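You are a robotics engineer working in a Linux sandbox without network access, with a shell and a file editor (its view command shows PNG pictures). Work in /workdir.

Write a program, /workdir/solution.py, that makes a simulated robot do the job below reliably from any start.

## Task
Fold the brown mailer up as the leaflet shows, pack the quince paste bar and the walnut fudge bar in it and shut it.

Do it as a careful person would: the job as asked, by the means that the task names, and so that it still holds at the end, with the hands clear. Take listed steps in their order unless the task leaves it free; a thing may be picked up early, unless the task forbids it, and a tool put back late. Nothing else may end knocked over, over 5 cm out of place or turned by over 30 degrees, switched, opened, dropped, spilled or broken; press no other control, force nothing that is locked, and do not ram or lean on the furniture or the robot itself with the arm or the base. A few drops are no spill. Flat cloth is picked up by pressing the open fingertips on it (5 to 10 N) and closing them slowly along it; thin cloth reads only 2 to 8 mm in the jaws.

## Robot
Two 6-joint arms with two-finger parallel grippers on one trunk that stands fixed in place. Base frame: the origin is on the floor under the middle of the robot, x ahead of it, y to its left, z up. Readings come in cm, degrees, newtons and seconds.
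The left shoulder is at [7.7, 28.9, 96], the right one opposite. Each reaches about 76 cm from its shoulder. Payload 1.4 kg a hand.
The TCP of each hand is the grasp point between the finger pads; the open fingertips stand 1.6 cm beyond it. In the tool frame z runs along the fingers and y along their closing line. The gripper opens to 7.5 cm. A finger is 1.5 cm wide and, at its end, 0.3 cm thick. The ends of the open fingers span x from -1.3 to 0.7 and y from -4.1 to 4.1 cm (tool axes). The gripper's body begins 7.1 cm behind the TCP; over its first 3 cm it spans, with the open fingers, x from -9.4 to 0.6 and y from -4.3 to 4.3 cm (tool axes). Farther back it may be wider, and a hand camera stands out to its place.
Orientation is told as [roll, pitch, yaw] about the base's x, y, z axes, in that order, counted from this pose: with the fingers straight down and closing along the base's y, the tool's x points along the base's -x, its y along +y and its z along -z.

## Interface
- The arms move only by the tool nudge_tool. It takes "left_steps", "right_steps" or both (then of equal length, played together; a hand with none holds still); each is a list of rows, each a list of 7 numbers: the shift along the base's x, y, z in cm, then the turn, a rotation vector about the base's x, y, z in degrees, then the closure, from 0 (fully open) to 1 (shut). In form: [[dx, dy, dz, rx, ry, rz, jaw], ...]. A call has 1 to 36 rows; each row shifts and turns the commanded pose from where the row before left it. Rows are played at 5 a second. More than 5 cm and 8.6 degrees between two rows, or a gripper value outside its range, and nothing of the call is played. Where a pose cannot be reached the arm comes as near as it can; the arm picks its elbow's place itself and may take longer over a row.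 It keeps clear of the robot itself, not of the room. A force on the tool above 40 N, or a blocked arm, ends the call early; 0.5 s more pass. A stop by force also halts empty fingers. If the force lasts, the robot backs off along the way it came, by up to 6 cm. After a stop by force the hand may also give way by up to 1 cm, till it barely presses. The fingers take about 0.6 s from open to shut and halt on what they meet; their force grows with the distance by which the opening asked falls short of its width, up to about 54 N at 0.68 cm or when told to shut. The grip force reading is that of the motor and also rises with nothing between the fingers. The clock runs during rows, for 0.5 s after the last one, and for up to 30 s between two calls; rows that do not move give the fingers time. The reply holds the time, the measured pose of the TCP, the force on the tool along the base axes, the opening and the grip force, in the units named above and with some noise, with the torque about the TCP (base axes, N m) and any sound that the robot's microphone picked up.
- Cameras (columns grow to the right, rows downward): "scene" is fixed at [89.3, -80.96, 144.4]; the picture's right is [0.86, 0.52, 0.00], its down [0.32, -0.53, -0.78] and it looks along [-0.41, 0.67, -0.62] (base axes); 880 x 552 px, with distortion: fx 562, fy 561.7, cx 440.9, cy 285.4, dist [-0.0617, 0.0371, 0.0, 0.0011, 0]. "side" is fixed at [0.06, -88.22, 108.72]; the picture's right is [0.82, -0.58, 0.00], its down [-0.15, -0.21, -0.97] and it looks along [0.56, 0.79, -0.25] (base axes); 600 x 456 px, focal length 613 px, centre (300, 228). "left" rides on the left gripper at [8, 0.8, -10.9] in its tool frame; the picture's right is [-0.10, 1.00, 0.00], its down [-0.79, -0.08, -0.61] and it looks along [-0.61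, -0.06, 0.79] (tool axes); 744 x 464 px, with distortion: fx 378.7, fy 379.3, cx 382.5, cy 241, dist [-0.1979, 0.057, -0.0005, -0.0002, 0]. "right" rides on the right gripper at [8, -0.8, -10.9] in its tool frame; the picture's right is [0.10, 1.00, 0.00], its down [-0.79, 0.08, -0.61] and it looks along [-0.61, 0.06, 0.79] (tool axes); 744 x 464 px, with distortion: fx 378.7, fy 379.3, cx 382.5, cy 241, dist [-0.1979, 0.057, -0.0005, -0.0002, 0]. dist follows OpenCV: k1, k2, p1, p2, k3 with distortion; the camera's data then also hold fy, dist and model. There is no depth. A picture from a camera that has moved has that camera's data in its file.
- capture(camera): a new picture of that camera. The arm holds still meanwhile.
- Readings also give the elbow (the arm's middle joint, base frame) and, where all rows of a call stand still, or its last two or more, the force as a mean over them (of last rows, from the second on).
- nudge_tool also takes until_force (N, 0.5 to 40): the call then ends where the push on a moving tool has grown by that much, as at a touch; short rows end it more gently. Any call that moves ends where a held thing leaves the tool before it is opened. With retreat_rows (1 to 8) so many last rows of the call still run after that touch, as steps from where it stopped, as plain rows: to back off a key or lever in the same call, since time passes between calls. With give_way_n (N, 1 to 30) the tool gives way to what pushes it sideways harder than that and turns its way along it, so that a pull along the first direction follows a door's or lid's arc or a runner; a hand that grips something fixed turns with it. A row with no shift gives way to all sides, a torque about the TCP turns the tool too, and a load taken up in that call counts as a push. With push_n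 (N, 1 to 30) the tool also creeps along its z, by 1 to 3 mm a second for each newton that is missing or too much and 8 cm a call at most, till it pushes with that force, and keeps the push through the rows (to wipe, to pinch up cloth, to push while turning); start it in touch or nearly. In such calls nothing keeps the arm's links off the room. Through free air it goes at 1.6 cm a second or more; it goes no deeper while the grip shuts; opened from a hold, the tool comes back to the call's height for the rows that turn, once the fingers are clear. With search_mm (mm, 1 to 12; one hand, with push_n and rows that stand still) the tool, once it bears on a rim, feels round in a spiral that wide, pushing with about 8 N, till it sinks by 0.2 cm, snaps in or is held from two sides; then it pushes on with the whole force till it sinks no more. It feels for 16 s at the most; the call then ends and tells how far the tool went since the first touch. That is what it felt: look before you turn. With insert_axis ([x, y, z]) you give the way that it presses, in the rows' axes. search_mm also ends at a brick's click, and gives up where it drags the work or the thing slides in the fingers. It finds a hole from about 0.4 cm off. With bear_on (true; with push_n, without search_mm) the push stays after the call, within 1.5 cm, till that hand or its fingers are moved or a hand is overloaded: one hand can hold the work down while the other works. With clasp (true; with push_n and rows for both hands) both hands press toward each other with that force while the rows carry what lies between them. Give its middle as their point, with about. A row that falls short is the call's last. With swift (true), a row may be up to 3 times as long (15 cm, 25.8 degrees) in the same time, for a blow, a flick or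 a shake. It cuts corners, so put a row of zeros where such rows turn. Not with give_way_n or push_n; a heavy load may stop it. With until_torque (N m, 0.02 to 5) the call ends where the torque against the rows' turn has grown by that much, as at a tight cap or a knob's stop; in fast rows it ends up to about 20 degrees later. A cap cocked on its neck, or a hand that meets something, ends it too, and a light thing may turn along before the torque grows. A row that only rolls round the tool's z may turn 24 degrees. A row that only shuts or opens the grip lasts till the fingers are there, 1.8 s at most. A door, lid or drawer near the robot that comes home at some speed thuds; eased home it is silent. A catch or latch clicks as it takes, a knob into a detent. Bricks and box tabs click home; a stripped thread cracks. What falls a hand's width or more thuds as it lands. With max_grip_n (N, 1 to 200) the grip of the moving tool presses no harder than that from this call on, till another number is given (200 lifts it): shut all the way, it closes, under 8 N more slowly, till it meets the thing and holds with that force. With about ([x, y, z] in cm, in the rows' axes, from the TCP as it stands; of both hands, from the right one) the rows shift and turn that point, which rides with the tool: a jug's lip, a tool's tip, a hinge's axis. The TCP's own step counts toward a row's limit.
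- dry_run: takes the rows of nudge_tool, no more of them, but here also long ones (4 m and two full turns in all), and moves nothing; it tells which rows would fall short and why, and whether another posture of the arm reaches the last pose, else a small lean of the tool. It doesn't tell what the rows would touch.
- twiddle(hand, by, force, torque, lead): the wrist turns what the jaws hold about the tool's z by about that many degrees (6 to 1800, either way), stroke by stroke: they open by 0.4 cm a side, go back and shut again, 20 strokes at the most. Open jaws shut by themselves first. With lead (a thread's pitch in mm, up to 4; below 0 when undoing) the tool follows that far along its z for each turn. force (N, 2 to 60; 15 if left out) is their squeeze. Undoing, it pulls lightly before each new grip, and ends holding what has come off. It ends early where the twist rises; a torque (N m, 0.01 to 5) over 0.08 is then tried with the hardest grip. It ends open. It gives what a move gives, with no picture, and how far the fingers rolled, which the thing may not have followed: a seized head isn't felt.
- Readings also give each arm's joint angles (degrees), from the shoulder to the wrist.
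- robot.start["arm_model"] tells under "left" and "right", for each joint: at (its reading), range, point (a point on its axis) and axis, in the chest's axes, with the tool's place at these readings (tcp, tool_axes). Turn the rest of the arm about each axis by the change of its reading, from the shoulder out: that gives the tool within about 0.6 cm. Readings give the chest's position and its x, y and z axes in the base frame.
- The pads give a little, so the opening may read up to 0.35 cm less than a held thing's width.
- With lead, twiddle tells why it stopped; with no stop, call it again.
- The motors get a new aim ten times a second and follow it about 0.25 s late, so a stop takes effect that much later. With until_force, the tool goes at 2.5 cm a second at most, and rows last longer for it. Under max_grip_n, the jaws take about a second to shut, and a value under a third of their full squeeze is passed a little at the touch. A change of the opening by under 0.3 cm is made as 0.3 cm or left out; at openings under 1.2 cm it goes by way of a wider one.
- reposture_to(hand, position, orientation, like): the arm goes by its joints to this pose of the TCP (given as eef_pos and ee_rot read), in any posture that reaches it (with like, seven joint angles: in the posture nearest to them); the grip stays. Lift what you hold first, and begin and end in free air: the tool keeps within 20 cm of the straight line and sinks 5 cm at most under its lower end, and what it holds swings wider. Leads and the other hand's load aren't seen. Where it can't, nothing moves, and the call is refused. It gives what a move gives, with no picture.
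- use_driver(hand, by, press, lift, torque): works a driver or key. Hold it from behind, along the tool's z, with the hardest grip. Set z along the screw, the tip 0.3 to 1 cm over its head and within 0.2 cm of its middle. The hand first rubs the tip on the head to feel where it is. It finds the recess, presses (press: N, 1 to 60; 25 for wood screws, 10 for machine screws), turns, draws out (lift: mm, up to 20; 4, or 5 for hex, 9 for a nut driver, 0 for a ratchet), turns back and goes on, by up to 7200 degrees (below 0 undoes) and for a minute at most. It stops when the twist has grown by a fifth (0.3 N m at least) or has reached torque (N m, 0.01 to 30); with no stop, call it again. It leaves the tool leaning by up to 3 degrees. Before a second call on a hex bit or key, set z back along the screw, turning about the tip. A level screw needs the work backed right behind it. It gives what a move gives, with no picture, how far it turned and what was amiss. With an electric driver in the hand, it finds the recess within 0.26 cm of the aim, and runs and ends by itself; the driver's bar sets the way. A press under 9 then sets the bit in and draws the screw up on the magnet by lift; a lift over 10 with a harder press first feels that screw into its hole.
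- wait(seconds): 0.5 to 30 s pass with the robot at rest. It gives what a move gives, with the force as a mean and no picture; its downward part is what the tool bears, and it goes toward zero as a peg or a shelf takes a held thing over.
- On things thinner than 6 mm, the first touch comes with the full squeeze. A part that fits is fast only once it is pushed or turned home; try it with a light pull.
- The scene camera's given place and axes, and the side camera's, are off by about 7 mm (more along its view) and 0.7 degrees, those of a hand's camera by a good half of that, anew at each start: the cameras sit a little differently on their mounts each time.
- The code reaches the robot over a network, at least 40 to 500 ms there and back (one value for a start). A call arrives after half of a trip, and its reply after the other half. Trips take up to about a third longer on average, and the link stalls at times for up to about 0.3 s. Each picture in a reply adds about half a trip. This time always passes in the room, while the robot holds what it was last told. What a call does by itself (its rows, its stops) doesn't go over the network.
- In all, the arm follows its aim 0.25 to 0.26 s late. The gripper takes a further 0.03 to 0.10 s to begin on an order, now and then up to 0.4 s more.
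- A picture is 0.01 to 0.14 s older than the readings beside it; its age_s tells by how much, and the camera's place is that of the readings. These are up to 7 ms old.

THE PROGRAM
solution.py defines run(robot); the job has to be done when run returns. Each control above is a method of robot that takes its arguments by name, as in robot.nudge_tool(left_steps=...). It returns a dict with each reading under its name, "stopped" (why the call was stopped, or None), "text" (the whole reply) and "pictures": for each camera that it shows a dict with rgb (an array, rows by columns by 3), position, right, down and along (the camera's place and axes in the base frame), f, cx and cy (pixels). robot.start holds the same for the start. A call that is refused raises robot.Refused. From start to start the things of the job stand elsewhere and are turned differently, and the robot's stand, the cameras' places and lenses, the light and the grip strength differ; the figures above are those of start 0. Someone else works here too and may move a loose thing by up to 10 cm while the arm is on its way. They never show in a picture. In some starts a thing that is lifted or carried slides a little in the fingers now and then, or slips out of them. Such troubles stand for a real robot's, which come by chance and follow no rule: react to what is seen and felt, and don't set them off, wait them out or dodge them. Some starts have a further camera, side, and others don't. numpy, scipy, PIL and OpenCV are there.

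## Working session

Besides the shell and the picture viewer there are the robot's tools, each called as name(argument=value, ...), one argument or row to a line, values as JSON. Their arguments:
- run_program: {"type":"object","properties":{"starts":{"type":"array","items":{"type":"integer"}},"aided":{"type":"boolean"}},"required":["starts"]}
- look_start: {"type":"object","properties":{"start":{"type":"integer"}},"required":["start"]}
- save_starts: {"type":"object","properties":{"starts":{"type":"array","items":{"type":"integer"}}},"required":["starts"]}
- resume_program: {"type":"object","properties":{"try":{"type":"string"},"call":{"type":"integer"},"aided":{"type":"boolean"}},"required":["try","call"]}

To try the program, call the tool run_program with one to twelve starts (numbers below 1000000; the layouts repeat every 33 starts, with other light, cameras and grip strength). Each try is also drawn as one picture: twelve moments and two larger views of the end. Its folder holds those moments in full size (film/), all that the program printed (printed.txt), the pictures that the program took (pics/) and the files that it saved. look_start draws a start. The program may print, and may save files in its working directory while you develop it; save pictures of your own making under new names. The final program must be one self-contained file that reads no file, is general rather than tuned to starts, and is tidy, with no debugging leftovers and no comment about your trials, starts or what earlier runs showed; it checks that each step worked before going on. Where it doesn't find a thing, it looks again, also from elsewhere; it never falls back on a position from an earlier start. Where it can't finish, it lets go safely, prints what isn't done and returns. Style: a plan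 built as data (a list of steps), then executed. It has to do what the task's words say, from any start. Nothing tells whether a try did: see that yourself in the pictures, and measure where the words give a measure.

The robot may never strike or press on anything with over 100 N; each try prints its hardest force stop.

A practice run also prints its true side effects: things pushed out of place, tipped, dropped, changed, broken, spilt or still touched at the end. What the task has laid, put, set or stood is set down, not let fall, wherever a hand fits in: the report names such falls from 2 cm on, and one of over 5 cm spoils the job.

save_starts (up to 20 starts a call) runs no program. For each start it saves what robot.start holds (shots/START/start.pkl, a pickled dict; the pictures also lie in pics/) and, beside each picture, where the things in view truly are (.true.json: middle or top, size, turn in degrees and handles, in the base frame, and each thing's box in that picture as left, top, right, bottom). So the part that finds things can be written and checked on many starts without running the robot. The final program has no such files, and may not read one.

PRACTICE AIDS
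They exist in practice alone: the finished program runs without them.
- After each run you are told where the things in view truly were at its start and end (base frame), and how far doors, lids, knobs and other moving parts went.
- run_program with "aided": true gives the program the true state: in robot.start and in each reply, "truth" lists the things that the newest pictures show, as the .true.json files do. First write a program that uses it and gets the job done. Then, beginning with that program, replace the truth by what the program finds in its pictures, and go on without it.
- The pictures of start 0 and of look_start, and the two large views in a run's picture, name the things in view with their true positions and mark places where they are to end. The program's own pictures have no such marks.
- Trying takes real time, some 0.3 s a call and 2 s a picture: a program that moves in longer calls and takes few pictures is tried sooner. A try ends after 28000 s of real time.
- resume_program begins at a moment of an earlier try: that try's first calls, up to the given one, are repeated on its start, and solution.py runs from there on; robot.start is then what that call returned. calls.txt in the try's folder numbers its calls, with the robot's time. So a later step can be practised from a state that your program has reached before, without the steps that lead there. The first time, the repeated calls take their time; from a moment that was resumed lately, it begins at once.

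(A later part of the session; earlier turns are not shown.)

```bash
cd /workdir && ls && cat src/10_base.py src/20_mailer.py
```

```text
__pycache__
dev
pics
runs
shots
solution.py
src
start0
view
"""Fold the brown mailer, pack the two bars in it and shut it.

Lengths are in cm, angles in degrees, forces in N. The mailer's own axes are u (to its right), v (toward its lid)
and z (up from the table). A filter fits a hinged model of the mailer to its outline in the pictures and learns
the errors of the arms and cameras along with it. PLAN, at the end, lists the steps and the check on each.
"""
from dataclasses import dataclass, field, replace

import cv2
import numpy as np
from scipy.ndimage import map_coordinates
from scipy.spatial.transform import Rotation

TABLE = 74.0
HANDS = ("left", "right")
SIDE = {"left": -1, "right": 1}
OTHER = {"left": "right", "right": "left"}
UP = np.array([0.0, 0.0, 1.0])


class Trouble(Exception):
    """A step did not go as it should."""


# ---------------------------------------------------------------- geometry

def vec(*values):
    return np.array(values, float)


def unit(vector):
    return vector / (np.linalg.norm(vector, axis=-1, keepdims=True) + 1e-12)


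def sin(degrees):
    return np.sin(np.radians(degrees))


def cos(degrees):
    return np.cos(np.radians(degrees))


def turn(vector):
    return cv2.Rodrigues(np.radians(np.asarray(vector, float)))[0]


def turn_between(first, second):
    return Rotation.from_matrix(second @ first.T).as_rotvec(degrees=True)


def pose(position, axes):
    matrix = np.eye(4)
    matrix[:3, :3], matrix[:3, 3] = axes, position
    return matrix


def swing(pivot, vector):
    """The motion that turns about a point."""
    axes = turn(vector)
    return pose(pivot - axes @ pivot, axes)


def shifted(error):
    """The motion by a shift and a turn, given as six numbers."""
    return pose(error[:3], turn(error[3:6]))


def carry(matrix, points):
    return np.asarray(points, float) @ matrix[:3, :3].T + matrix[:3, 3]


def squared(axes):
    left, _, right = np.linalg.svd(np.asarray(axes, float))
    return left @ right


def wrap(degrees):
    return (degrees + 180) % 360 - 180


# ---------------------------------------------------------------- the mailer

BOARD = 0.3


def both_halves(half):
    return half + [(-u, v) for u, v in reversed(half)]


@dataclass
class Panel:
    """A piece of the flat blank, hinged to its parent along u or v; `out` points away from the hinge."""
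    parent: str
    hinge: float
    out: tuple
    corners: list

    def __post_init__(self):
        self.out = vec(*self.out, 0)
        self.axis = np.cross(self.out, UP)
        self.pivot = self.out * self.hinge + UP * BOARD / 2
        corners = np.array([(u, v, BOARD / 2) for u, v in self.corners])
        if np.cross(corners, np.roll(corners, -1, 0))[:, 2].sum() < 0:
            corners = corners[::-1]
        rim, along = [], []
        for a, b in zip(corners, np.roll(corners, -1, 0)):
            count = max(1, round(np.linalg.norm(b - a) / 0.45))
            rim += [a + (b - a) * (i + 0.5) / count for i in range(count)]
            along += [unit(b - a)] * count
        self.rim, self.along = np.array(rim), np.array(along)


def blank():
    panels = {
        "floor": Panel(None, 0, (0, 1), both_halves([(9.32, -5.65), (9.32, 5.65)])),
        "front wall": Panel("floor", 5.65, (0, -1), both_halves(
            [(0.3, -10.75), (0.85, -11.15), (1.07, -11.78), (9, -11.78), (9, -5.65)])),
        "back wall": Panel("floor", 5.65, (0, 1), both_halves([(9, 5.65), (9, 11.76)])),
        "lid": Panel("back wall", 11.76, (0, 1), both_halves([(8.22, 11.76), (8.22, 22.7)])),
        "tuck flap": Panel("lid", 22.7, (0, 1), both_halves(
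            [(7.72, 22.7), (7.72, 26.2), (7.44, 27.2), (6.7, 27.93), (5.72, 28.22)])),
    }
    ear = [(9, 5.97), (13.9, 5.97), (14.2, 6.25), (14.2, 10.03), (11.75, 11.39), (9, 11.59)]
    inner = [(16.1, 5.39), (22, 5.1), (22, 4.05), (22.27, 3.85), (22.27, 2.1), (22, 1.9)]
    wing = [(8.22, 12), (9.4, 12.36), (10.6, 13.1), (12.05, 14.72), (13.38, 16.75), (13.38, 20.3), (8.22, 22.1)]
    for side, s in SIDE.items():
        for name, parent, hinge, corners in (
                ("front ear", "front wall", 9, [(u, -v) for u, v in ear]),
                ("back ear", "back wall", 9, ear),
                ("outer wall", "floor", 9.32, [(9.32, -5.8), (15.42, -5.8), (15.42, 5.8), (9.32, 5.8)]),
                ("wall top", f"{side} outer wall", 15.42, [(15.42, -5.42), (16.1, -5.4), (16.1, 5.4), (15.42, 5.42)]),
                ("inner wall", f"{side} wall top", 16.1, inner + [(u, -v) for u, v in reversed(inner)]),
                ("wing", "lid", 8.22, wing)):
            panels[f"{side} {name}"] = Panel(parent, hinge, (s, 0), [(s * u, v) for u, v in corners])
    return panels


PANELS = blank()
CREASES = list(PANELS)[1:]


def panel_poses(place, angles):
    """Where each panel is carried to, for the mailer at (x, y, yaw) with these crease angles."""
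    poses = {"floor": pose((place[0], place[1], TABLE), turn(UP * place[2]))}
    for name, angle in zip(CREASES, angles):
        panel = PANELS[name]
        poses[name] = poses[panel.parent] @ swing(panel.pivot, panel.axis * angle)
    return poses


def hangs_on(name):
    """The creases between the floor and this panel."""
    return [] if name == "floor" else [name] + hangs_on(PANELS[name].parent)
```

```bash
cd /workdir && cat src/30_arm.py src/50_body.py
```

```text
# ---------------------------------------------------------------- the arms

TIP = vec(0, 0, 1.6)
FULL_OPENING = 7.5
FINGERS_DOWN = np.diag([-1.0, 1.0, -1.0])
JOINTS = [0, 1, 3, 4, 5, 6]
STIFFNESS = vec(80, 80, 80, 10, 10, 10)             # N m per radian
FRICTION = vec(0.25, 0.6, 0.55, 0.5, 0.35, 0.3)     # degrees by which a joint trails its command
# An arm's flaws: joint offsets, its foot's shift and turn, its camera's shift and turn.
FLAW_SPREAD = vec(1.5, 1.5, 1.5, 3, 3, 3, 1, 0.7, 0.5, 0.4, 0.4, 0.4, 0.3, 0.3, 0.3, 0.4, 0.4, 0.4)


def hand_parts(opening):
    """The hand as convex parts, each given by its corners in the tool's axes."""
    def block(xs, ys, zs):
        return np.array([(x, y, z) for x in xs for y in ys for z in zs], float)
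    blade = [(0.7, 0, 1.6), (0.7, 0.3, 1.6), (-0.7, 0, 1.6), (-0.7, 0.3, 1.6), (-4.5, 0, -2), (-4.5, 1.2, -2)]
    finger = np.vstack([blade, block((0.9, -9), (0, 2.5), (-4.7, -6.5))]) + (0, opening / 2, 0)
    return [finger, finger * (1, -1, 1), block((0.9, -9.4), (-4.5, 4.5), (-6, -9)),
            block((-1.3, -7.3), (-3, 3), (-9, -24))]


class Arm:
    """One arm: its kinematics, its last readings and its last command."""

    def __init__(self, name, start):
        model, chest = start["arm_model"][name], np.array(start["chest position"])
        self.name = name
        self.zero = np.array(model["at"])[JOINTS]
        self.limits = np.array(model["range"])[JOINTS].T
        self.points = np.array(model["point"])[JOINTS] + chest
        self.axes = unit(np.array(model["axis"])[JOINTS])
        self.tool = pose(np.array(model["tcp"]) + chest, squared(np.array(model["tool_axes"]).T))
        self.flaws = np.zeros(len(FLAW_SPREAD))
        self.read(start)
        self.jaw = round(1 - self.opening / FULL_OPENING, 2)
        self.take_as_commanded()

    def read(self, reply):
        tilt = Rotation.from_euler("xyz", reply[f"{self.name}_ee_rot"], degrees=True).as_matrix()
        self.reading = pose(reply[f"{self.name}_eef_pos"], tilt @ FINGERS_DOWN)
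        self.joints = np.array(reply[f"{self.name}_joint angles"])[JOINTS]
        self.opening = reply[f"{self.name}_width"]
        self.force = np.array(reply[f"{self.name}_ft_force"])

    def take_as_commanded(self):
        self.command, self.goal, self.lead = self.reading, self.joints, np.zeros(6)
        self.aim = Aim(self.tip(), self.true_pose()[:3, :3], self.jaw)

    def chain(self, joints):
        """The tool's pose, and a point on each joint's axis with that axis."""
        motion, points, axes = np.eye(4), [], []
        for point, axis, angle in zip(self.points, self.axes, joints - self.zero):
            points.append(motion[:3, :3] @ point + motion[:3, 3])
            axes.append(motion[:3, :3] @ axis)
            motion = motion @ swing(point, axis * angle)
        return motion @ self.tool, np.array(points), np.array(axes)

    def foot(self, flaws):
        return pose(flaws[6:9], np.eye(3)) @ swing(self.points[0], flaws[9:12])

    def correction(self, joints, flaws):
        """The motion from where the tool is read to where it is."""
        return self.foot(flaws) @ self.chain(joints + flaws[:6])[0] @ np.linalg.inv(self.chain(joints)[0])

    def true_pose(self):
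        return self.correction(self.joints, self.flaws) @ self.reading

    def tip(self, at=TIP):
        return carry(self.true_pose(), at)

    def solve(self, target, joints):
        """The joint readings that bring the tool truly to a pose, and by how far they miss it."""
        target = np.linalg.inv(self.foot(self.flaws)) @ target
        for _ in range(40):
            tool, points, axes = self.chain(joints + self.flaws[:6])
            gap = np.r_[target[:3, 3] - tool[:3, 3], 20 * np.radians(turn_between(tool[:3, :3], target[:3, :3]))]
            if np.linalg.norm(gap) < 0.005:
                break
            slope = np.vstack([np.cross(axes, tool[:3, 3] - points).T, 20 * axes.T])
            step = np.degrees(np.linalg.solve(slope.T @ slope + 0.5 * np.eye(6), slope.T @ gap))
            joints = np.clip(joints + step * min(1, 20 / abs(step).max()), self.limits[0] + 1, self.limits[1] - 1)
        return joints, np.linalg.norm(gap)

    def command_for(self, aim):
        """The command that takes the arm on to an aim, leading it by its joints' friction and give."""
        goal, miss = self.solve(aim.pose(), self.goal)
        if miss > 0.5:
            raise Trouble(f"the {self.name} hand cannot reach {np.round(aim.point, 1)}")
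        self.lead = np.clip(self.lead + 2 * (goal - self.goal), -FRICTION, FRICTION)
        self.goal = goal
        tool, points, axes = self.chain(goal)
        torque = np.cross(axes, carry(tool, aim.at) - points) @ aim.force / 100
        return self.chain(goal + self.lead + np.degrees(torque / STIFFNESS))[0]


@dataclass
class Aim:
    """Where a point of the tool is to be, how the tool stands, the jaws' closure and the push at that point."""
    point: np.ndarray
    axes: np.ndarray
    jaw: float
    force: np.ndarray = field(default_factory=lambda: np.zeros(3))
    at: np.ndarray = field(default_factory=TIP.copy)

    def pose(self):
        return pose(self.point - self.axes @ self.at, self.axes)

    def toward(self, other, share):
        def mix(a, b):
            return a + (b - a) * share
        return Aim(mix(carry(self.pose(), other.at), other.point),
                   turn(turn_between(self.axes, other.axes) * share) @ self.axes,
                   mix(self.jaw, other.jaw), mix(self.force, other.force), other.at)

    def moved(self, shift, force=(0, 0, 0)):
        return replace(self, point=self.point + shift, force=vec(*force))


# ---------------------------------------------------------------- moving

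class Body:
    """The robot with what it believes: moves the hands to true poses and takes pictures."""

    def __init__(self, robot):
        self.robot = robot
        self.arms = {name: Arm(name, robot.start) for name in HANDS}
        self.belief = Belief(self.arms)
        self.sounds = []

    def read(self, reply):
        for arm in self.arms.values():
            arm.read(reply)
        self.sounds += [str(value) for key, value in reply.items() if "sound" in key or "microphone" in key]

    def wait(self, seconds):
        self.read(self.robot.wait(seconds=seconds))

    def picture(self, camera):
        return Picture(camera, self.robot.capture(camera=camera)["pictures"][camera], self.arms)

    def move(self, routes, pace=2.0, rest=0, **options):
        """Take hands through their aims in step with each other, by `pace` cm a row, and slow down at the end."""
        routes = {hand: [route] if isinstance(route, Aim) else route for hand, route in routes.items()}
        arms = [self.arms[hand] for hand in routes]
        saved = [(arm.aim, arm.goal, arm.lead) for arm in arms]
        commands, legs = [], list(zip(*routes.values()))
        try:
            for number, leg in enumerate(legs, 1):
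                count = max(rows_between(arm.aim, aim, pace) for arm, aim in zip(arms, leg))
                shares = np.arange(1, count + 1) / count
                for share in np.r_[shares[:-1], 1 - 0.25 / count, 1] if number == len(legs) else shares:
                    aims = [arm.aim.toward(aim, share) for arm, aim in zip(arms, leg)]
                    commands.append([(arm.command_for(aim), aim.jaw) for arm, aim in zip(arms, aims)])
                for arm, aim in zip(arms, leg):
                    arm.aim = aim
        except Trouble:
            for arm, (arm.aim, arm.goal, arm.lead) in zip(arms, saved):
                pass
            raise
        self.play(arms, commands + commands[-1:] * rest, **options)

    def play(self, arms, commands, **options):
        rows = {arm.name: [] for arm in arms}
        for command in commands:
            steps = [np.r_[goal[:3, 3] - arm.command[:3, 3], turn_between(arm.command[:3, :3], goal[:3, :3])]
                     for arm, (goal, _) in zip(arms, command)]
            parts = 1 + int(max(max(np.linalg.norm(step[:3]) / 4.9, np.linalg.norm(step[3:]) / 8.4) for step in steps))
            for arm, step, (goal, jaw) in zip(arms, steps, command):
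                arm.command, arm.jaw = goal, float(np.clip(jaw, 0, 1))
                rows[arm.name] += [[*(step / parts).tolist(), arm.jaw]] * parts
        for first in range(0, len(rows[arms[0].name]), 36):
            reply = self.robot.nudge_tool(**{f"{hand}_steps": own[first:first + 36] for hand, own in rows.items()},
                                          **options)
            self.read(reply)
            fault = reply["stopped"] or next((f"{key}: {reply[key]}" for key in reply if "out of reach" in key), None)
            if fault:
                for arm in arms:
                    arm.take_as_commanded()
                raise Trouble(f"the move was cut short ({fault})")

    def at(self, u, v, z):
        """A point given in the mailer's axes."""
        return carry(self.belief.poses()["floor"], (u, v, z))

    def way(self, u, v, z):
        """A direction given in the mailer's axes."""
        return turn(UP * self.belief.place[2]) @ vec(u, v, z)

    def local(self, point):
        return carry(np.linalg.inv(self.belief.poses()["floor"]), point)


def rows_between(first, second, pace):
    distance = np.linalg.norm(carry(first.pose(), second.at) - second.point)
    twist = np.linalg.norm(turn_between(first.axes, second.axes))
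    return int(np.ceil(max(distance / pace, twist / 7, np.linalg.norm(second.force - first.force) / 4,
                           abs(second.jaw - first.jaw) * 3, 0.1)))


def leaning(lean, toward, camera):
    """A tool that leans from upright toward one level direction, with its camera toward another."""
    upright = np.stack([unit(camera), np.cross(-UP, unit(camera)), -UP], 1)
    return turn(np.cross(UP, unit(toward)) * lean) @ upright


def bearing(degrees):
    return vec(cos(degrees), sin(degrees), 0)


def pad(axes, toward, opening=FULL_OPENING):
    """The inner corner of the fingertip that lies toward a direction, in the tool's axes."""
    return TIP + (0, np.sign(axes[:, 1] @ toward) * opening / 2, 0)
```

```bash
cd /workdir && cat src/40_sight.py
```

```text
# ---------------------------------------------------------------- seeing

class Picture:
    """A picture with its camera's lens, the place that it was read at and the arms' readings."""

    def __init__(self, camera, shot, arms):
        self.camera, self.rgb = camera, shot["rgb"]
        self.reading = pose(shot["position"], squared(np.stack([shot["right"], shot["down"], shot["along"]], 1)))
        self.focal = vec(shot["f"], shot.get("fy", shot["f"]))
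        self.centre = vec(shot["cx"], shot["cy"])
        self.dist = np.asarray(shot.get("dist", np.zeros(5)), float)
        self.hands = {name: (arm.joints, arm.reading, arm.opening) for name, arm in arms.items()}
        self.smooth = cv2.GaussianBlur(self.rgb.astype(np.float32), (0, 0), 0.8)
        self.place = self.reading

    def project(self, points, place=None):
        place = self.place if place is None else place
        seen = (points - place[:3, 3]) @ place[:3, :3]
        flat = np.clip(seen[..., :2] / np.maximum(seen[..., 2:], 0.5), -3, 3)
        x, y = flat[..., 0], flat[..., 1]
        k1, k2, p1, p2 = self.dist[:4]
        r2 = np.minimum(x * x + y * y, 3)
        radial = 1 + k1 * r2 + k2 * r2 * r2
        return np.stack([x * radial + 2 * p1 * x * y + p2 * (r2 + 2 * x * x),
                         y * radial + p1 * (r2 + 2 * y * y) + 2 * p2 * x * y], -1) * self.focal + self.centre

    def blank_mask(self):
        return np.zeros(self.rgb.shape[:2], np.uint8)

    def tint(self, table):
        """Each pixel's warmth and greenness against the table's colour."""
        red, green, blue = np.moveaxis(np.log(self.smooth / table + 0.02), -1, 0)
        return red - blue, green - (red + blue) / 2


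def sample(image, pixels, outside=0.0):
    return map_coordinates(image, [pixels[..., 1], pixels[..., 0]], order=1, cval=outside, output=np.float32)


def fill(mask, pixels):
    cv2.fillPoly(mask, [np.round(pixels * 4).astype(np.int32)], 1, shift=2)


class Belief:
    """What is known, and how well, of the arms' flaws, the scene camera, the mailer's place and its creases."""
    FLAWS = {"left": slice(0, 18), "right": slice(18, 36)}
    SCENE, PLACE, ANGLES, JITTER = slice(36, 42), slice(42, 45), slice(45, 61), slice(61, 67)
    JITTER_SPREAD = vec(0.07, 0.07, 0.07, 0.12, 0.12, 0.12)

    def __init__(self, arms):
        self.arms = arms
        spread = np.r_[FLAW_SPREAD, FLAW_SPREAD, [0.8] * 6, [2, 2, 3], [0.2] * len(CREASES), self.JITTER_SPREAD]
        self.state, self.doubt = np.zeros(len(spread)), np.diag(spread ** 2)

    @property
    def place(self):
        return self.state[self.PLACE]

    def index(self, crease):
        return self.ANGLES.start + CREASES.index(crease)

    def angle(self, crease):
        return self.state[self.index(crease)]

    def spread(self, crease):
        return self.doubt[self.index(crease), self.index(crease)] ** 0.5

    def poses(self, state=None):
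        state = self.state if state is None else state
        return panel_poses(state[self.PLACE], state[self.ANGLES])

    def reset(self, where, values, spread):
        """Forget some of the state and put a guess in its stead."""
        self.state[where] = values
        self.doubt[where, :] = self.doubt[:, where] = 0
        index = np.arange(len(self.state))[where]
        self.doubt[index, index] = np.square(spread)

    def guess(self, crease, angle, spread):
        self.reset(self.index(crease), angle, spread)

    def loosen(self, shift, yaw):
        self.doubt[self.PLACE, self.PLACE] += np.diag(vec(shift, shift, yaw) ** 2)

    def camera_place(self, picture, state):
        if picture.camera not in HANDS:
            return picture.reading @ shifted(state[self.SCENE])
        flaws = state[self.FLAWS[picture.camera]]
        correction = self.arms[picture.camera].correction(picture.hands[picture.camera][0], flaws)
        return correction @ picture.reading @ shifted(flaws[12:]) @ shifted(state[self.JITTER])

    def camera_slope(self, picture, state):
        """How the camera shifts and turns with each number of the state."""
        slope, numbers = np.zeros((6, len(state))), np.arange(len(state))
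        own = np.r_[numbers[self.FLAWS[picture.camera]], numbers[self.JITTER]] if picture.camera in HANDS \
            else numbers[self.SCENE]
        here = self.camera_place(picture, state)
        for i in own:
            there = self.camera_place(picture, state + 0.1 * (numbers == i))
            slope[:, i] = 10 * np.r_[there[:3, 3] - here[:3, 3], np.radians(turn_between(here[:3, :3], there[:3, :3]))]
        return slope

    def hands_mask(self, picture):
        mask = picture.blank_mask()
        for name, (joints, reading, opening) in picture.hands.items():
            tool = self.arms[name].correction(joints, self.state[self.FLAWS[name]]) @ reading
            for part in hand_parts(opening)[:3 if name == picture.camera else 4]:
                shares = np.linspace(0, 1, 6)[:, None, None, None]
                points = carry(tool, (part[:, None] * shares + part * (1 - shares)).reshape(-1, 3))
                points = points[(points - picture.place[:3, 3]) @ picture.place[:3, 2] > 2]
                if len(points) > 2:
                    fill(mask, cv2.convexHull(picture.project(points).astype(np.float32)))
        return cv2.dilate(mask, np.ones((13, 13), np.uint8))

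    def mailer_mask(self, picture, poses):
        mask = picture.blank_mask()
        for name, panel in PANELS.items():
            for face in (-1, 1):
                fill(mask, picture.project(carry(poses[name], panel.rim + UP * face * BOARD / 2)))
        return mask

    def card_map(self, picture):
        """How much each pixel looks like brown card (1) and unlike it (0); not a number where the hands hide it."""
        hidden = self.hands_mask(picture) > 0
        place = self.place
        grid = np.mgrid[-26:27:1.5, -26:27:1.5].reshape(2, -1).T + place[:2]
        pixels = picture.project(np.c_[grid, np.full(len(grid), TABLE)])
        pixels = pixels[sample(hidden.astype(np.uint8), pixels, 1) == 0].astype(int)
        colours = picture.smooth[pixels[:, 1], pixels[:, 0]] + 1
        warmth = np.log(colours[:, 0] / colours[:, 2])
        grey = colours[(abs(warmth) < 0.27) & (colours.mean(1) > 60) & (colours.max(1) < 250)]
        table = np.median(grey / grey.mean(1, keepdims=True), 0) * 150 if len(grey) > 10 else vec(150, 150, 150)
        warmth, greenness = picture.tint(table)
        card = np.clip(warmth / 0.42, 0, 1) * np.clip((0.15 - abs(greenness)) / 0.06, 0, 1)
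        return np.where(hidden, np.nan, card)

    def silhouette(self, picture, poses):
        """The mailer's edges that stand against the background: points, panels, pixels and outward normals."""
        points, owners, alongs, outs = [], [], [], []
        for name, panel in PANELS.items():
            axes = poses[name][:3, :3]
            for face in (-1, 1):
                rim = carry(poses[name], panel.rim + UP * face * BOARD / 2)
                out, sight = np.cross(panel.along, UP) @ axes.T, rim - picture.place[:3, 3]
                keep = ((sight * out).sum(1) * (sight @ axes[:, 2] * face) < 0) & (sight @ picture.place[:3, 2] > 3)
                points.append(rim[keep])
                owners += [name] * keep.sum()
                alongs.append(panel.along[keep] @ axes.T)
                outs.append(out[keep] + axes[:, 2] * face)
        points, alongs, outs = np.vstack(points), np.vstack(alongs), np.vstack(outs)
        pixels = picture.project(points)
        normals = unit(picture.project(points + 0.05 * alongs) - pixels) @ [[0, 1], [-1, 0]]
        normals *= np.sign(((picture.project(points + 0.05 * outs) - pixels) * normals).sum(1, keepdims=True))
        mask = self.mailer_mask(picture, poses)
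        free = sample(mask, pixels[:, None] + normals[:, None] * [[2.5], [4.5]], 1).max(1) < 0.5
        return points[free], np.array(owners)[free], pixels[free], normals[free]

    def edge_slopes(self, picture, state, poses, points, owners, normals):
        """By how many pixels each edge point moves outward with each number of the state."""
        pixels = picture.project(points)
        pull = np.stack([((picture.project(points + 0.01 * axis) - pixels) * normals).sum(1) * 100
                         for axis in np.eye(3)], 1)
        slopes = -np.c_[pull, np.cross(points - picture.place[:3, 3], pull)] @ self.camera_slope(picture, state)
        slopes[:, self.PLACE] = np.c_[pull[:, :2], np.radians(np.cross(points - poses["floor"][:3, 3], pull)[:, 2])]
        for name in set(owners):
            own = owners == name
            for crease in hangs_on(name):
                pivot, axis = carry(poses[crease], PANELS[crease].pivot), poses[crease][:3, :3] @ PANELS[crease].axis
                slopes[own, self.index(crease)] = np.radians(np.cross(points[own] - pivot, pull[own]) @ axis)
        return slopes

    def fit(self, picture):
        """Fit the state to the mailer's outline. Gives it with its doubt, and per panel the edge points seen and met."""
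        self.reset(self.JITTER, 0, self.JITTER_SPREAD)
        state, sure = self.state.copy(), np.linalg.inv(self.doubt)
        picture.place = self.camera_place(picture, state)
        card = self.card_map(picture)
        for reach in (48, 32, 20, 12, 8, 5, 4, 3):
            picture.place, poses = self.camera_place(picture, state), self.poses(state)
            points, owners, pixels, normals = self.silhouette(picture, poses)
            slopes = self.edge_slopes(picture, state, poses, points, owners, normals)
            leeway = np.minimum(reach, 3 + 3 * np.sqrt(((slopes @ self.doubt) * slopes).sum(1)))
            offsets, clear, found = find_edges(card, pixels, normals, leeway)
            start = state.copy()
            for softness in np.geomspace(max(1, reach / 2), max(0.8, reach / 10), 6):
                misses = offsets - slopes @ (state - start)
                weights = found / (1 + (misses / softness) ** 2) / max(2, reach / 4) ** 2
                evidence = (slopes.T * weights) @ slopes
                state = start + np.linalg.solve(sure + evidence,
                                                slopes.T @ (weights * offsets) + sure @ (self.state - start))
        picture.place = self.camera_place(picture, state)
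        met = found & (abs(misses) < 2)
        tally = {name: vec(clear[owners == name].sum(), met[owners == name].sum()) for name in PANELS}
        return state, np.linalg.inv(sure + evidence), tally

    def accept(self, state, doubt):
        self.state, self.doubt = state, (doubt + doubt.T) / 2
        for name, arm in self.arms.items():
            arm.flaws = state[self.FLAWS[name]].copy()

    def see_fingertips(self, picture):
        """Learn how a hand's camera sits on its mount from where it shows the two fingertips."""
        _, tool, opening = picture.hands[picture.camera]
        mount = np.arange(len(self.state))[self.FLAWS[picture.camera]][12:]
        for side in (-1, 1):
            corner = carry(tool, (0.62, side * (opening / 2 + 0.1), 1.58))
            expected = picture.project(corner, picture.reading @ shifted(self.state[mount]))
            seen = find_fingertip(picture, expected)
            if seen is None:
                continue
            slopes = np.zeros((2, len(self.state)))
            for i, change in zip(mount, 0.1 * np.eye(6)):
                moved = picture.project(corner, picture.reading @ shifted(self.state[mount] + change))
                slopes[:, i] = 10 * (moved - expected)
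            doubt = slopes @ self.doubt @ slopes.T + 2.5 ** 2 * np.eye(2)
            if (seen - expected) @ np.linalg.solve(doubt, seen - expected) < 12:
                gain = self.doubt @ slopes.T @ np.linalg.inv(doubt)
                self.accept(self.state + gain @ (seen - expected), self.doubt - gain @ slopes @ self.doubt)


def find_edges(card, pixels, normals, leeway):
    """Along each normal, the offset of the likeliest step from card to background; whether in view; whether found."""
    reach = int(leeway.max(initial=1)) + 5
    steps = np.arange(-reach, reach + 1)
    line = sample(card, pixels[:, None] + steps[:, None] * normals[:, None], np.nan)
    drop = (line[:, :-6] + line[:, 1:-5] + line[:, 2:-4] - line[:, 4:-2] - line[:, 5:-1] - line[:, 6:]) / 3
    steps, rows = steps[3:-3], np.arange(len(pixels))
    clear = np.isfinite(drop[:, reach - 3])
    drop = np.nan_to_num(drop)
    best = np.argmax(drop * np.clip(1 - 0.4 * (steps / leeway[:, None]) ** 2, 0, 1), 1).clip(1, len(steps) - 2)
    before, peak, after = drop[rows, best - 1], drop[rows, best], drop[rows, best + 1]
    offsets = steps[best] + np.clip(0.5 * (before - after) / np.minimum(before - 2 * peak + after, -1e-3), -1, 1)
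    return offsets, clear, (peak > 0.35) & (abs(offsets) <= leeway)


def find_fingertip(picture, expected):
    """The top of the dark finger near a pixel, or None."""
    x, y = (expected - 25).astype(int)
    patch = picture.smooth[y:y + 60, x:x + 51].max(2)
    dark, behind = np.percentile(patch[50:], 15), np.percentile(patch[:8], 20)
    _, labels = cv2.connectedComponents((patch < (dark + behind) / 2).astype(np.uint8))
    rows, columns = np.nonzero(labels == np.bincount(labels[-1][labels[-1] > 0], minlength=2).argmax())
    if behind < dark + 35 or not len(rows) or rows.min() == 0 or np.ptp(columns[rows <= rows.min() + 3]) > 12:
        return None
    return vec(x + columns[rows <= rows.min() + 2].mean(), y + rows.min() - 0.5)
```

```bash
cd /workdir && cat dev/h.py dev/snap.py dev/e5.py dev/mk.sh dev/show.py; ls dev runs start0/pics view
```

```text
import pickle
np.set_printoptions(precision=2, suppress=True, linewidth=200)
SHORT={'brown mailer ':'','left ':'L','right ':'R','front ':'f','back ':'b','inner wall':'in','outer wall':'out','wall top':'top','lid wing':'wing','tuck flap':'tuck'}
class Spy:
    """wraps the robot: keeps truth, call count, and saves the body's state after each call for resumes"""
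    def __init__(s,robot):
        s.robot=robot; s.start=robot.start; s.T={}; s.n=0; s.r=robot.start; s.take(robot.start); s.body=None; s.snaps={}; s.pics=[]
    def take(s,r):
        s.seen=[]
        for t in r.get('truth') or []: s.T[t['name']]=t; s.seen.append(t['name'])
        if 'time' in r and 'left_eef_pos' in r: s.r=r
    def __getattr__(s,name):
        def f(**kw):
            r=getattr(s.robot,name)(**kw); s.n+=1; s.take(r)
            extra={k:v for k,v in r.items() if not k.startswith(('left_','right_','chest','left joints','right joints')) and k not in('stopped','text','time','truth','pictures','stops so far','taken')}
            if extra or r.get('stopped'): print('  EXTRA',s.n,extra,r.get('stopped'))
            return r
        return f
    def ang(s,*keys):
        o=[]
        for k in sorted(s.T):
            t=s.T[k]
            if 'now' in t and 'mailer' in k:
                fresh=k in s.seen
                for a,b in SHORT.items(): k=k.replace(a,b)
                if (any(q in k for q in keys) if keys else abs(t['now'])>=1.5): o.append('%s=%.0f%s'%(k,t['now'],'' if fresh else '?'))
        return ' '.join(o)
    def M(s):
        m=s.T.get('brown mailer')
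        return 'M(%.1f,%.1f,%.1f y%.0f t%.0f)'%(*m['centre'],m['yaw'],m['tilt']) if m else ''
    def mark(s,tag):
        b=s.body; keep={k:v for k,v in vars(b).items() if k!='robot'}
        s.snaps[tag]=(s.n,pickle.dumps(plain(keep))); pickle.dump(s.snaps,open('snaps.pkl','wb')); print('MARK',tag,s.n,'t%.0f'%s.r['time'])
def plain(keep):
    out={}
    for k,v in keep.items():
        if k=='arms': out[k]={h:{q:(vars(w) if q=='aim' else w) for q,w in vars(a).items()} for h,a in v.items()}
        elif k=='belief': out[k]=(v.state,v.doubt)
        elif isinstance(v,(int,float,str,list,tuple,dict,set,np.ndarray,type(None))): out[k]=v
    return out
def boot(robot,cls=None):
    s=Spy(robot); b=(cls or Body)(s); s.body=b
    if 'SNAP' in globals():
        import base64,zlib
        s.n,blob=pickle.loads(zlib.decompress(base64.b64decode(SNAP))); d=pickle.loads(blob)
        for h,a in d.pop('arms').items():
            a['aim']=Aim(**a['aim']); vars(b.arms[h]).update(a)
        b.belief.state,b.belief.doubt=d.pop('belief'); vars(b).update(d)
    return s,b
def show(b,s,h,tag='',*keys):
    a=b.arms[h]; p=b.local(a.tip(a.aim.at))
    print(tag,h[0],'(%.1f,%.1f,%.1f)'%tuple(p),'e',(p-b.local(a.aim.point)).round(1),'F',(turn(-UP*b.belief.place[2])@a.force).round(0),s.M(),s.ang(*keys))
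def look(b,cam):
    P=b.picture(cam)
    if cam in HANDS and b.arms[cam].opening>3: b.belief.see_fingertips(P)
    st,d,t=b.belief.fit(P); b.belief.accept(st,d); return sum(t.values())
def calibrate(b,s):
    m=s.T['brown mailer']; b.belief.reset(Belief.PLACE,[*m['centre'][:2],m['yaw']],[.5,.5,1])
    home={h:Aim(vec(30,-SIDE[h]*36,97),FINGERS_DOWN,0) for h in HANDS}
    b.move(home,pace=4); o=[look(b,'scene')]
    c=b.at(0,6,0); c=vec(np.clip(c[0],38,46),np.clip(c[1],-4,4),TABLE)
    for dx,dy,z,lean,tw,cam in((-4,15,14,5,0,0),(-2,12,10,40,90,0),(2,14,9,30,160,-20),(0,16,15,15,90,80),(-3,13,9,35,100,70)):
        aims={}
        for h in HANDS:
            g=-SIDE[h]; aims[h]=Aim(c+vec(dx,g*dy,z),leaning(lean,bearing(g*tw),bearing(g*(180-cam))),0)
        b.move(aims,pace=3,rest=2); o+=[look(b,h) for h in HANDS]
    print('cal',' '.join('%d/%d'%(x[1],x[0]) for x in o),b.belief.place,s.M())
def sync(b,s):
    """belief <- truth, keeping the gauge offset found at calibration"""
    m=s.T['brown mailer']; b.belief.state[Belief.PLACE]=np.r_[m['centre'][:2],m['yaw']]+b.gauge
    for c in CREASES:
        t=s.T.get('brown mailer '+c.replace('wing','lid wing'))
        if t: b.belief.state[b.belief.index(c)]=t['now']
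#!/usr/bin/env python3
"""snap.py RUN TAG -> dev/cmd.py with SNAP; prints the call to resume from"""
import sys,glob,pickle,base64,zlib
run=glob.glob(f'/workdir/runs/{int(sys.argv[1]):03d}_*')[0]
s=pickle.load(open(run+'/snaps.pkl','rb'))[sys.argv[2]]
open('/workdir/dev/cmd.py','w').write('\nSNAP=%r\n'%base64.b64encode(zlib.compress(pickle.dumps(s))).decode()); print(run.split('/')[-1],s[0])

def run(robot):
    s,b=boot(robot); calibrate(b,s); m=s.T['brown mailer']; b.gauge=b.belief.place-np.r_[m['centre'][:2],m['yaw']]; s.mark('cal')
    L=lambda: b.arms['left']
    b.move({'right':Aim(vec(30,-30,92),FINGERS_DOWN,1)},pace=3)
    R=leaning(30,bearing(100),bearing(170))
    for F,jaw,R,d in((5,1,R,(0,5,0)),(12,1,R,(0,-5,0)),(8,0,leaning(20,bearing(180),bearing(180)),(0,5,0)),(8,1,leaning(0,bearing(180),bearing(180)),(-4,-3,0))):
        a=Aim(b.at(0,2,.3),R,jaw)
        b.move({'left':[a.moved(UP*3),a.moved(UP*.5)]}); show(b,s,'left','above'); b.move({'left':a.moved(0,-UP*F)},pace=.5); show(b,s,'left','down')
        d=vec(*d); b.move({'left':a.moved(d,-UP*F+unit(d)*F*.5)},pace=.5); show(b,s,'left','drag')
        t=L().tip(); b.move({'left':[replace(a,point=t),replace(a,point=t+UP*3)]}); sync(b,s)
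#!/bin/bash
cd /workdir; cat "$@" > solution.py; python3 -m py_compile solution.py
#!/usr/bin/env python3
"""show.py RUN [glob] [cols] [scale] [first last] -> view/s.jpg"""
import sys,glob,cv2,numpy as np,os
run=glob.glob(f'/workdir/runs/{int(sys.argv[1]):03d}_*')[0]
pats=(sys.argv[2] if len(sys.argv)>2 else '*').split(',')
cols=int(sys.argv[3]) if len(sys.argv)>3 else 3
W=int(sys.argv[4]) if len(sys.argv)>4 else 600
fs=sorted({f for p in pats for f in glob.glob(f'{run}/pics/{p}.png')+glob.glob(f'{run}/{p}.png')+glob.glob(f'{run}/{p}.jpg') if 'film.png' not in f})
if len(sys.argv)>6:
    fs=[f for f in fs if int(sys.argv[5])<=int(os.path.basename(f).split('_')[0])<=int(sys.argv[6])]
else: fs=[f for f in fs if not os.path.basename(f).startswith('000')]
H=int(W*.627); ims=[]
for f in fs:
    im=cv2.imread(f); k=min(W/im.shape[1],H/im.shape[0]); im=cv2.resize(im,None,fx=k,fy=k,interpolation=cv2.INTER_AREA)[:H,:W]
    c=np.zeros((H,W,3),np.uint8); c[:im.shape[0],:im.shape[1]]=im
    cv2.putText(c,os.path.basename(f)[:-4],(5,18),0,.55,(0,255,0),2); ims.append(c)
while len(ims)%cols: ims.append(ims[0]*0)
cv2.imwrite('/workdir/view/s.jpg',np.vstack([np.hstack(ims[i:i+cols]) for i in range(0,len(ims),cols)]),[1,88]); print(len(fs))
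dev:
avg.npy
cmd.py
e1.py
e2.py
e3.py
e4.py
e5.py
fit0.py
fit1.py
fit2.py
fitk.py
fr.py
geo.py
h.py
lib0.py
mk.sh
mont.py
poses.pkl
rect.py
rect2.py
res.py
show.py
snap.py
summ.py
t1.py
t2.py
templ.py
tops.py

runs:
003_start0
004_start16
005_start16
006_start30
007_start30
008_start30
009_start30
010_start30
011_start30
012_start30
013_start30
014_start30
015_start30
016_start30
017_start30
018_start30
019_start30
020_start30
021_start30
022_start30
023_start30
024_start22

start0/pics:
000_left.json
000_left.png
000_right.json
000_right.png
000_scene.json
000_scene.png
000_side.json
000_side.png

view:
avg.png
leaf.png
m0.jpg
m1.jpg
m2.jpg
m3.jpg
rect.jpg
s.jpg
tops.jpg
```

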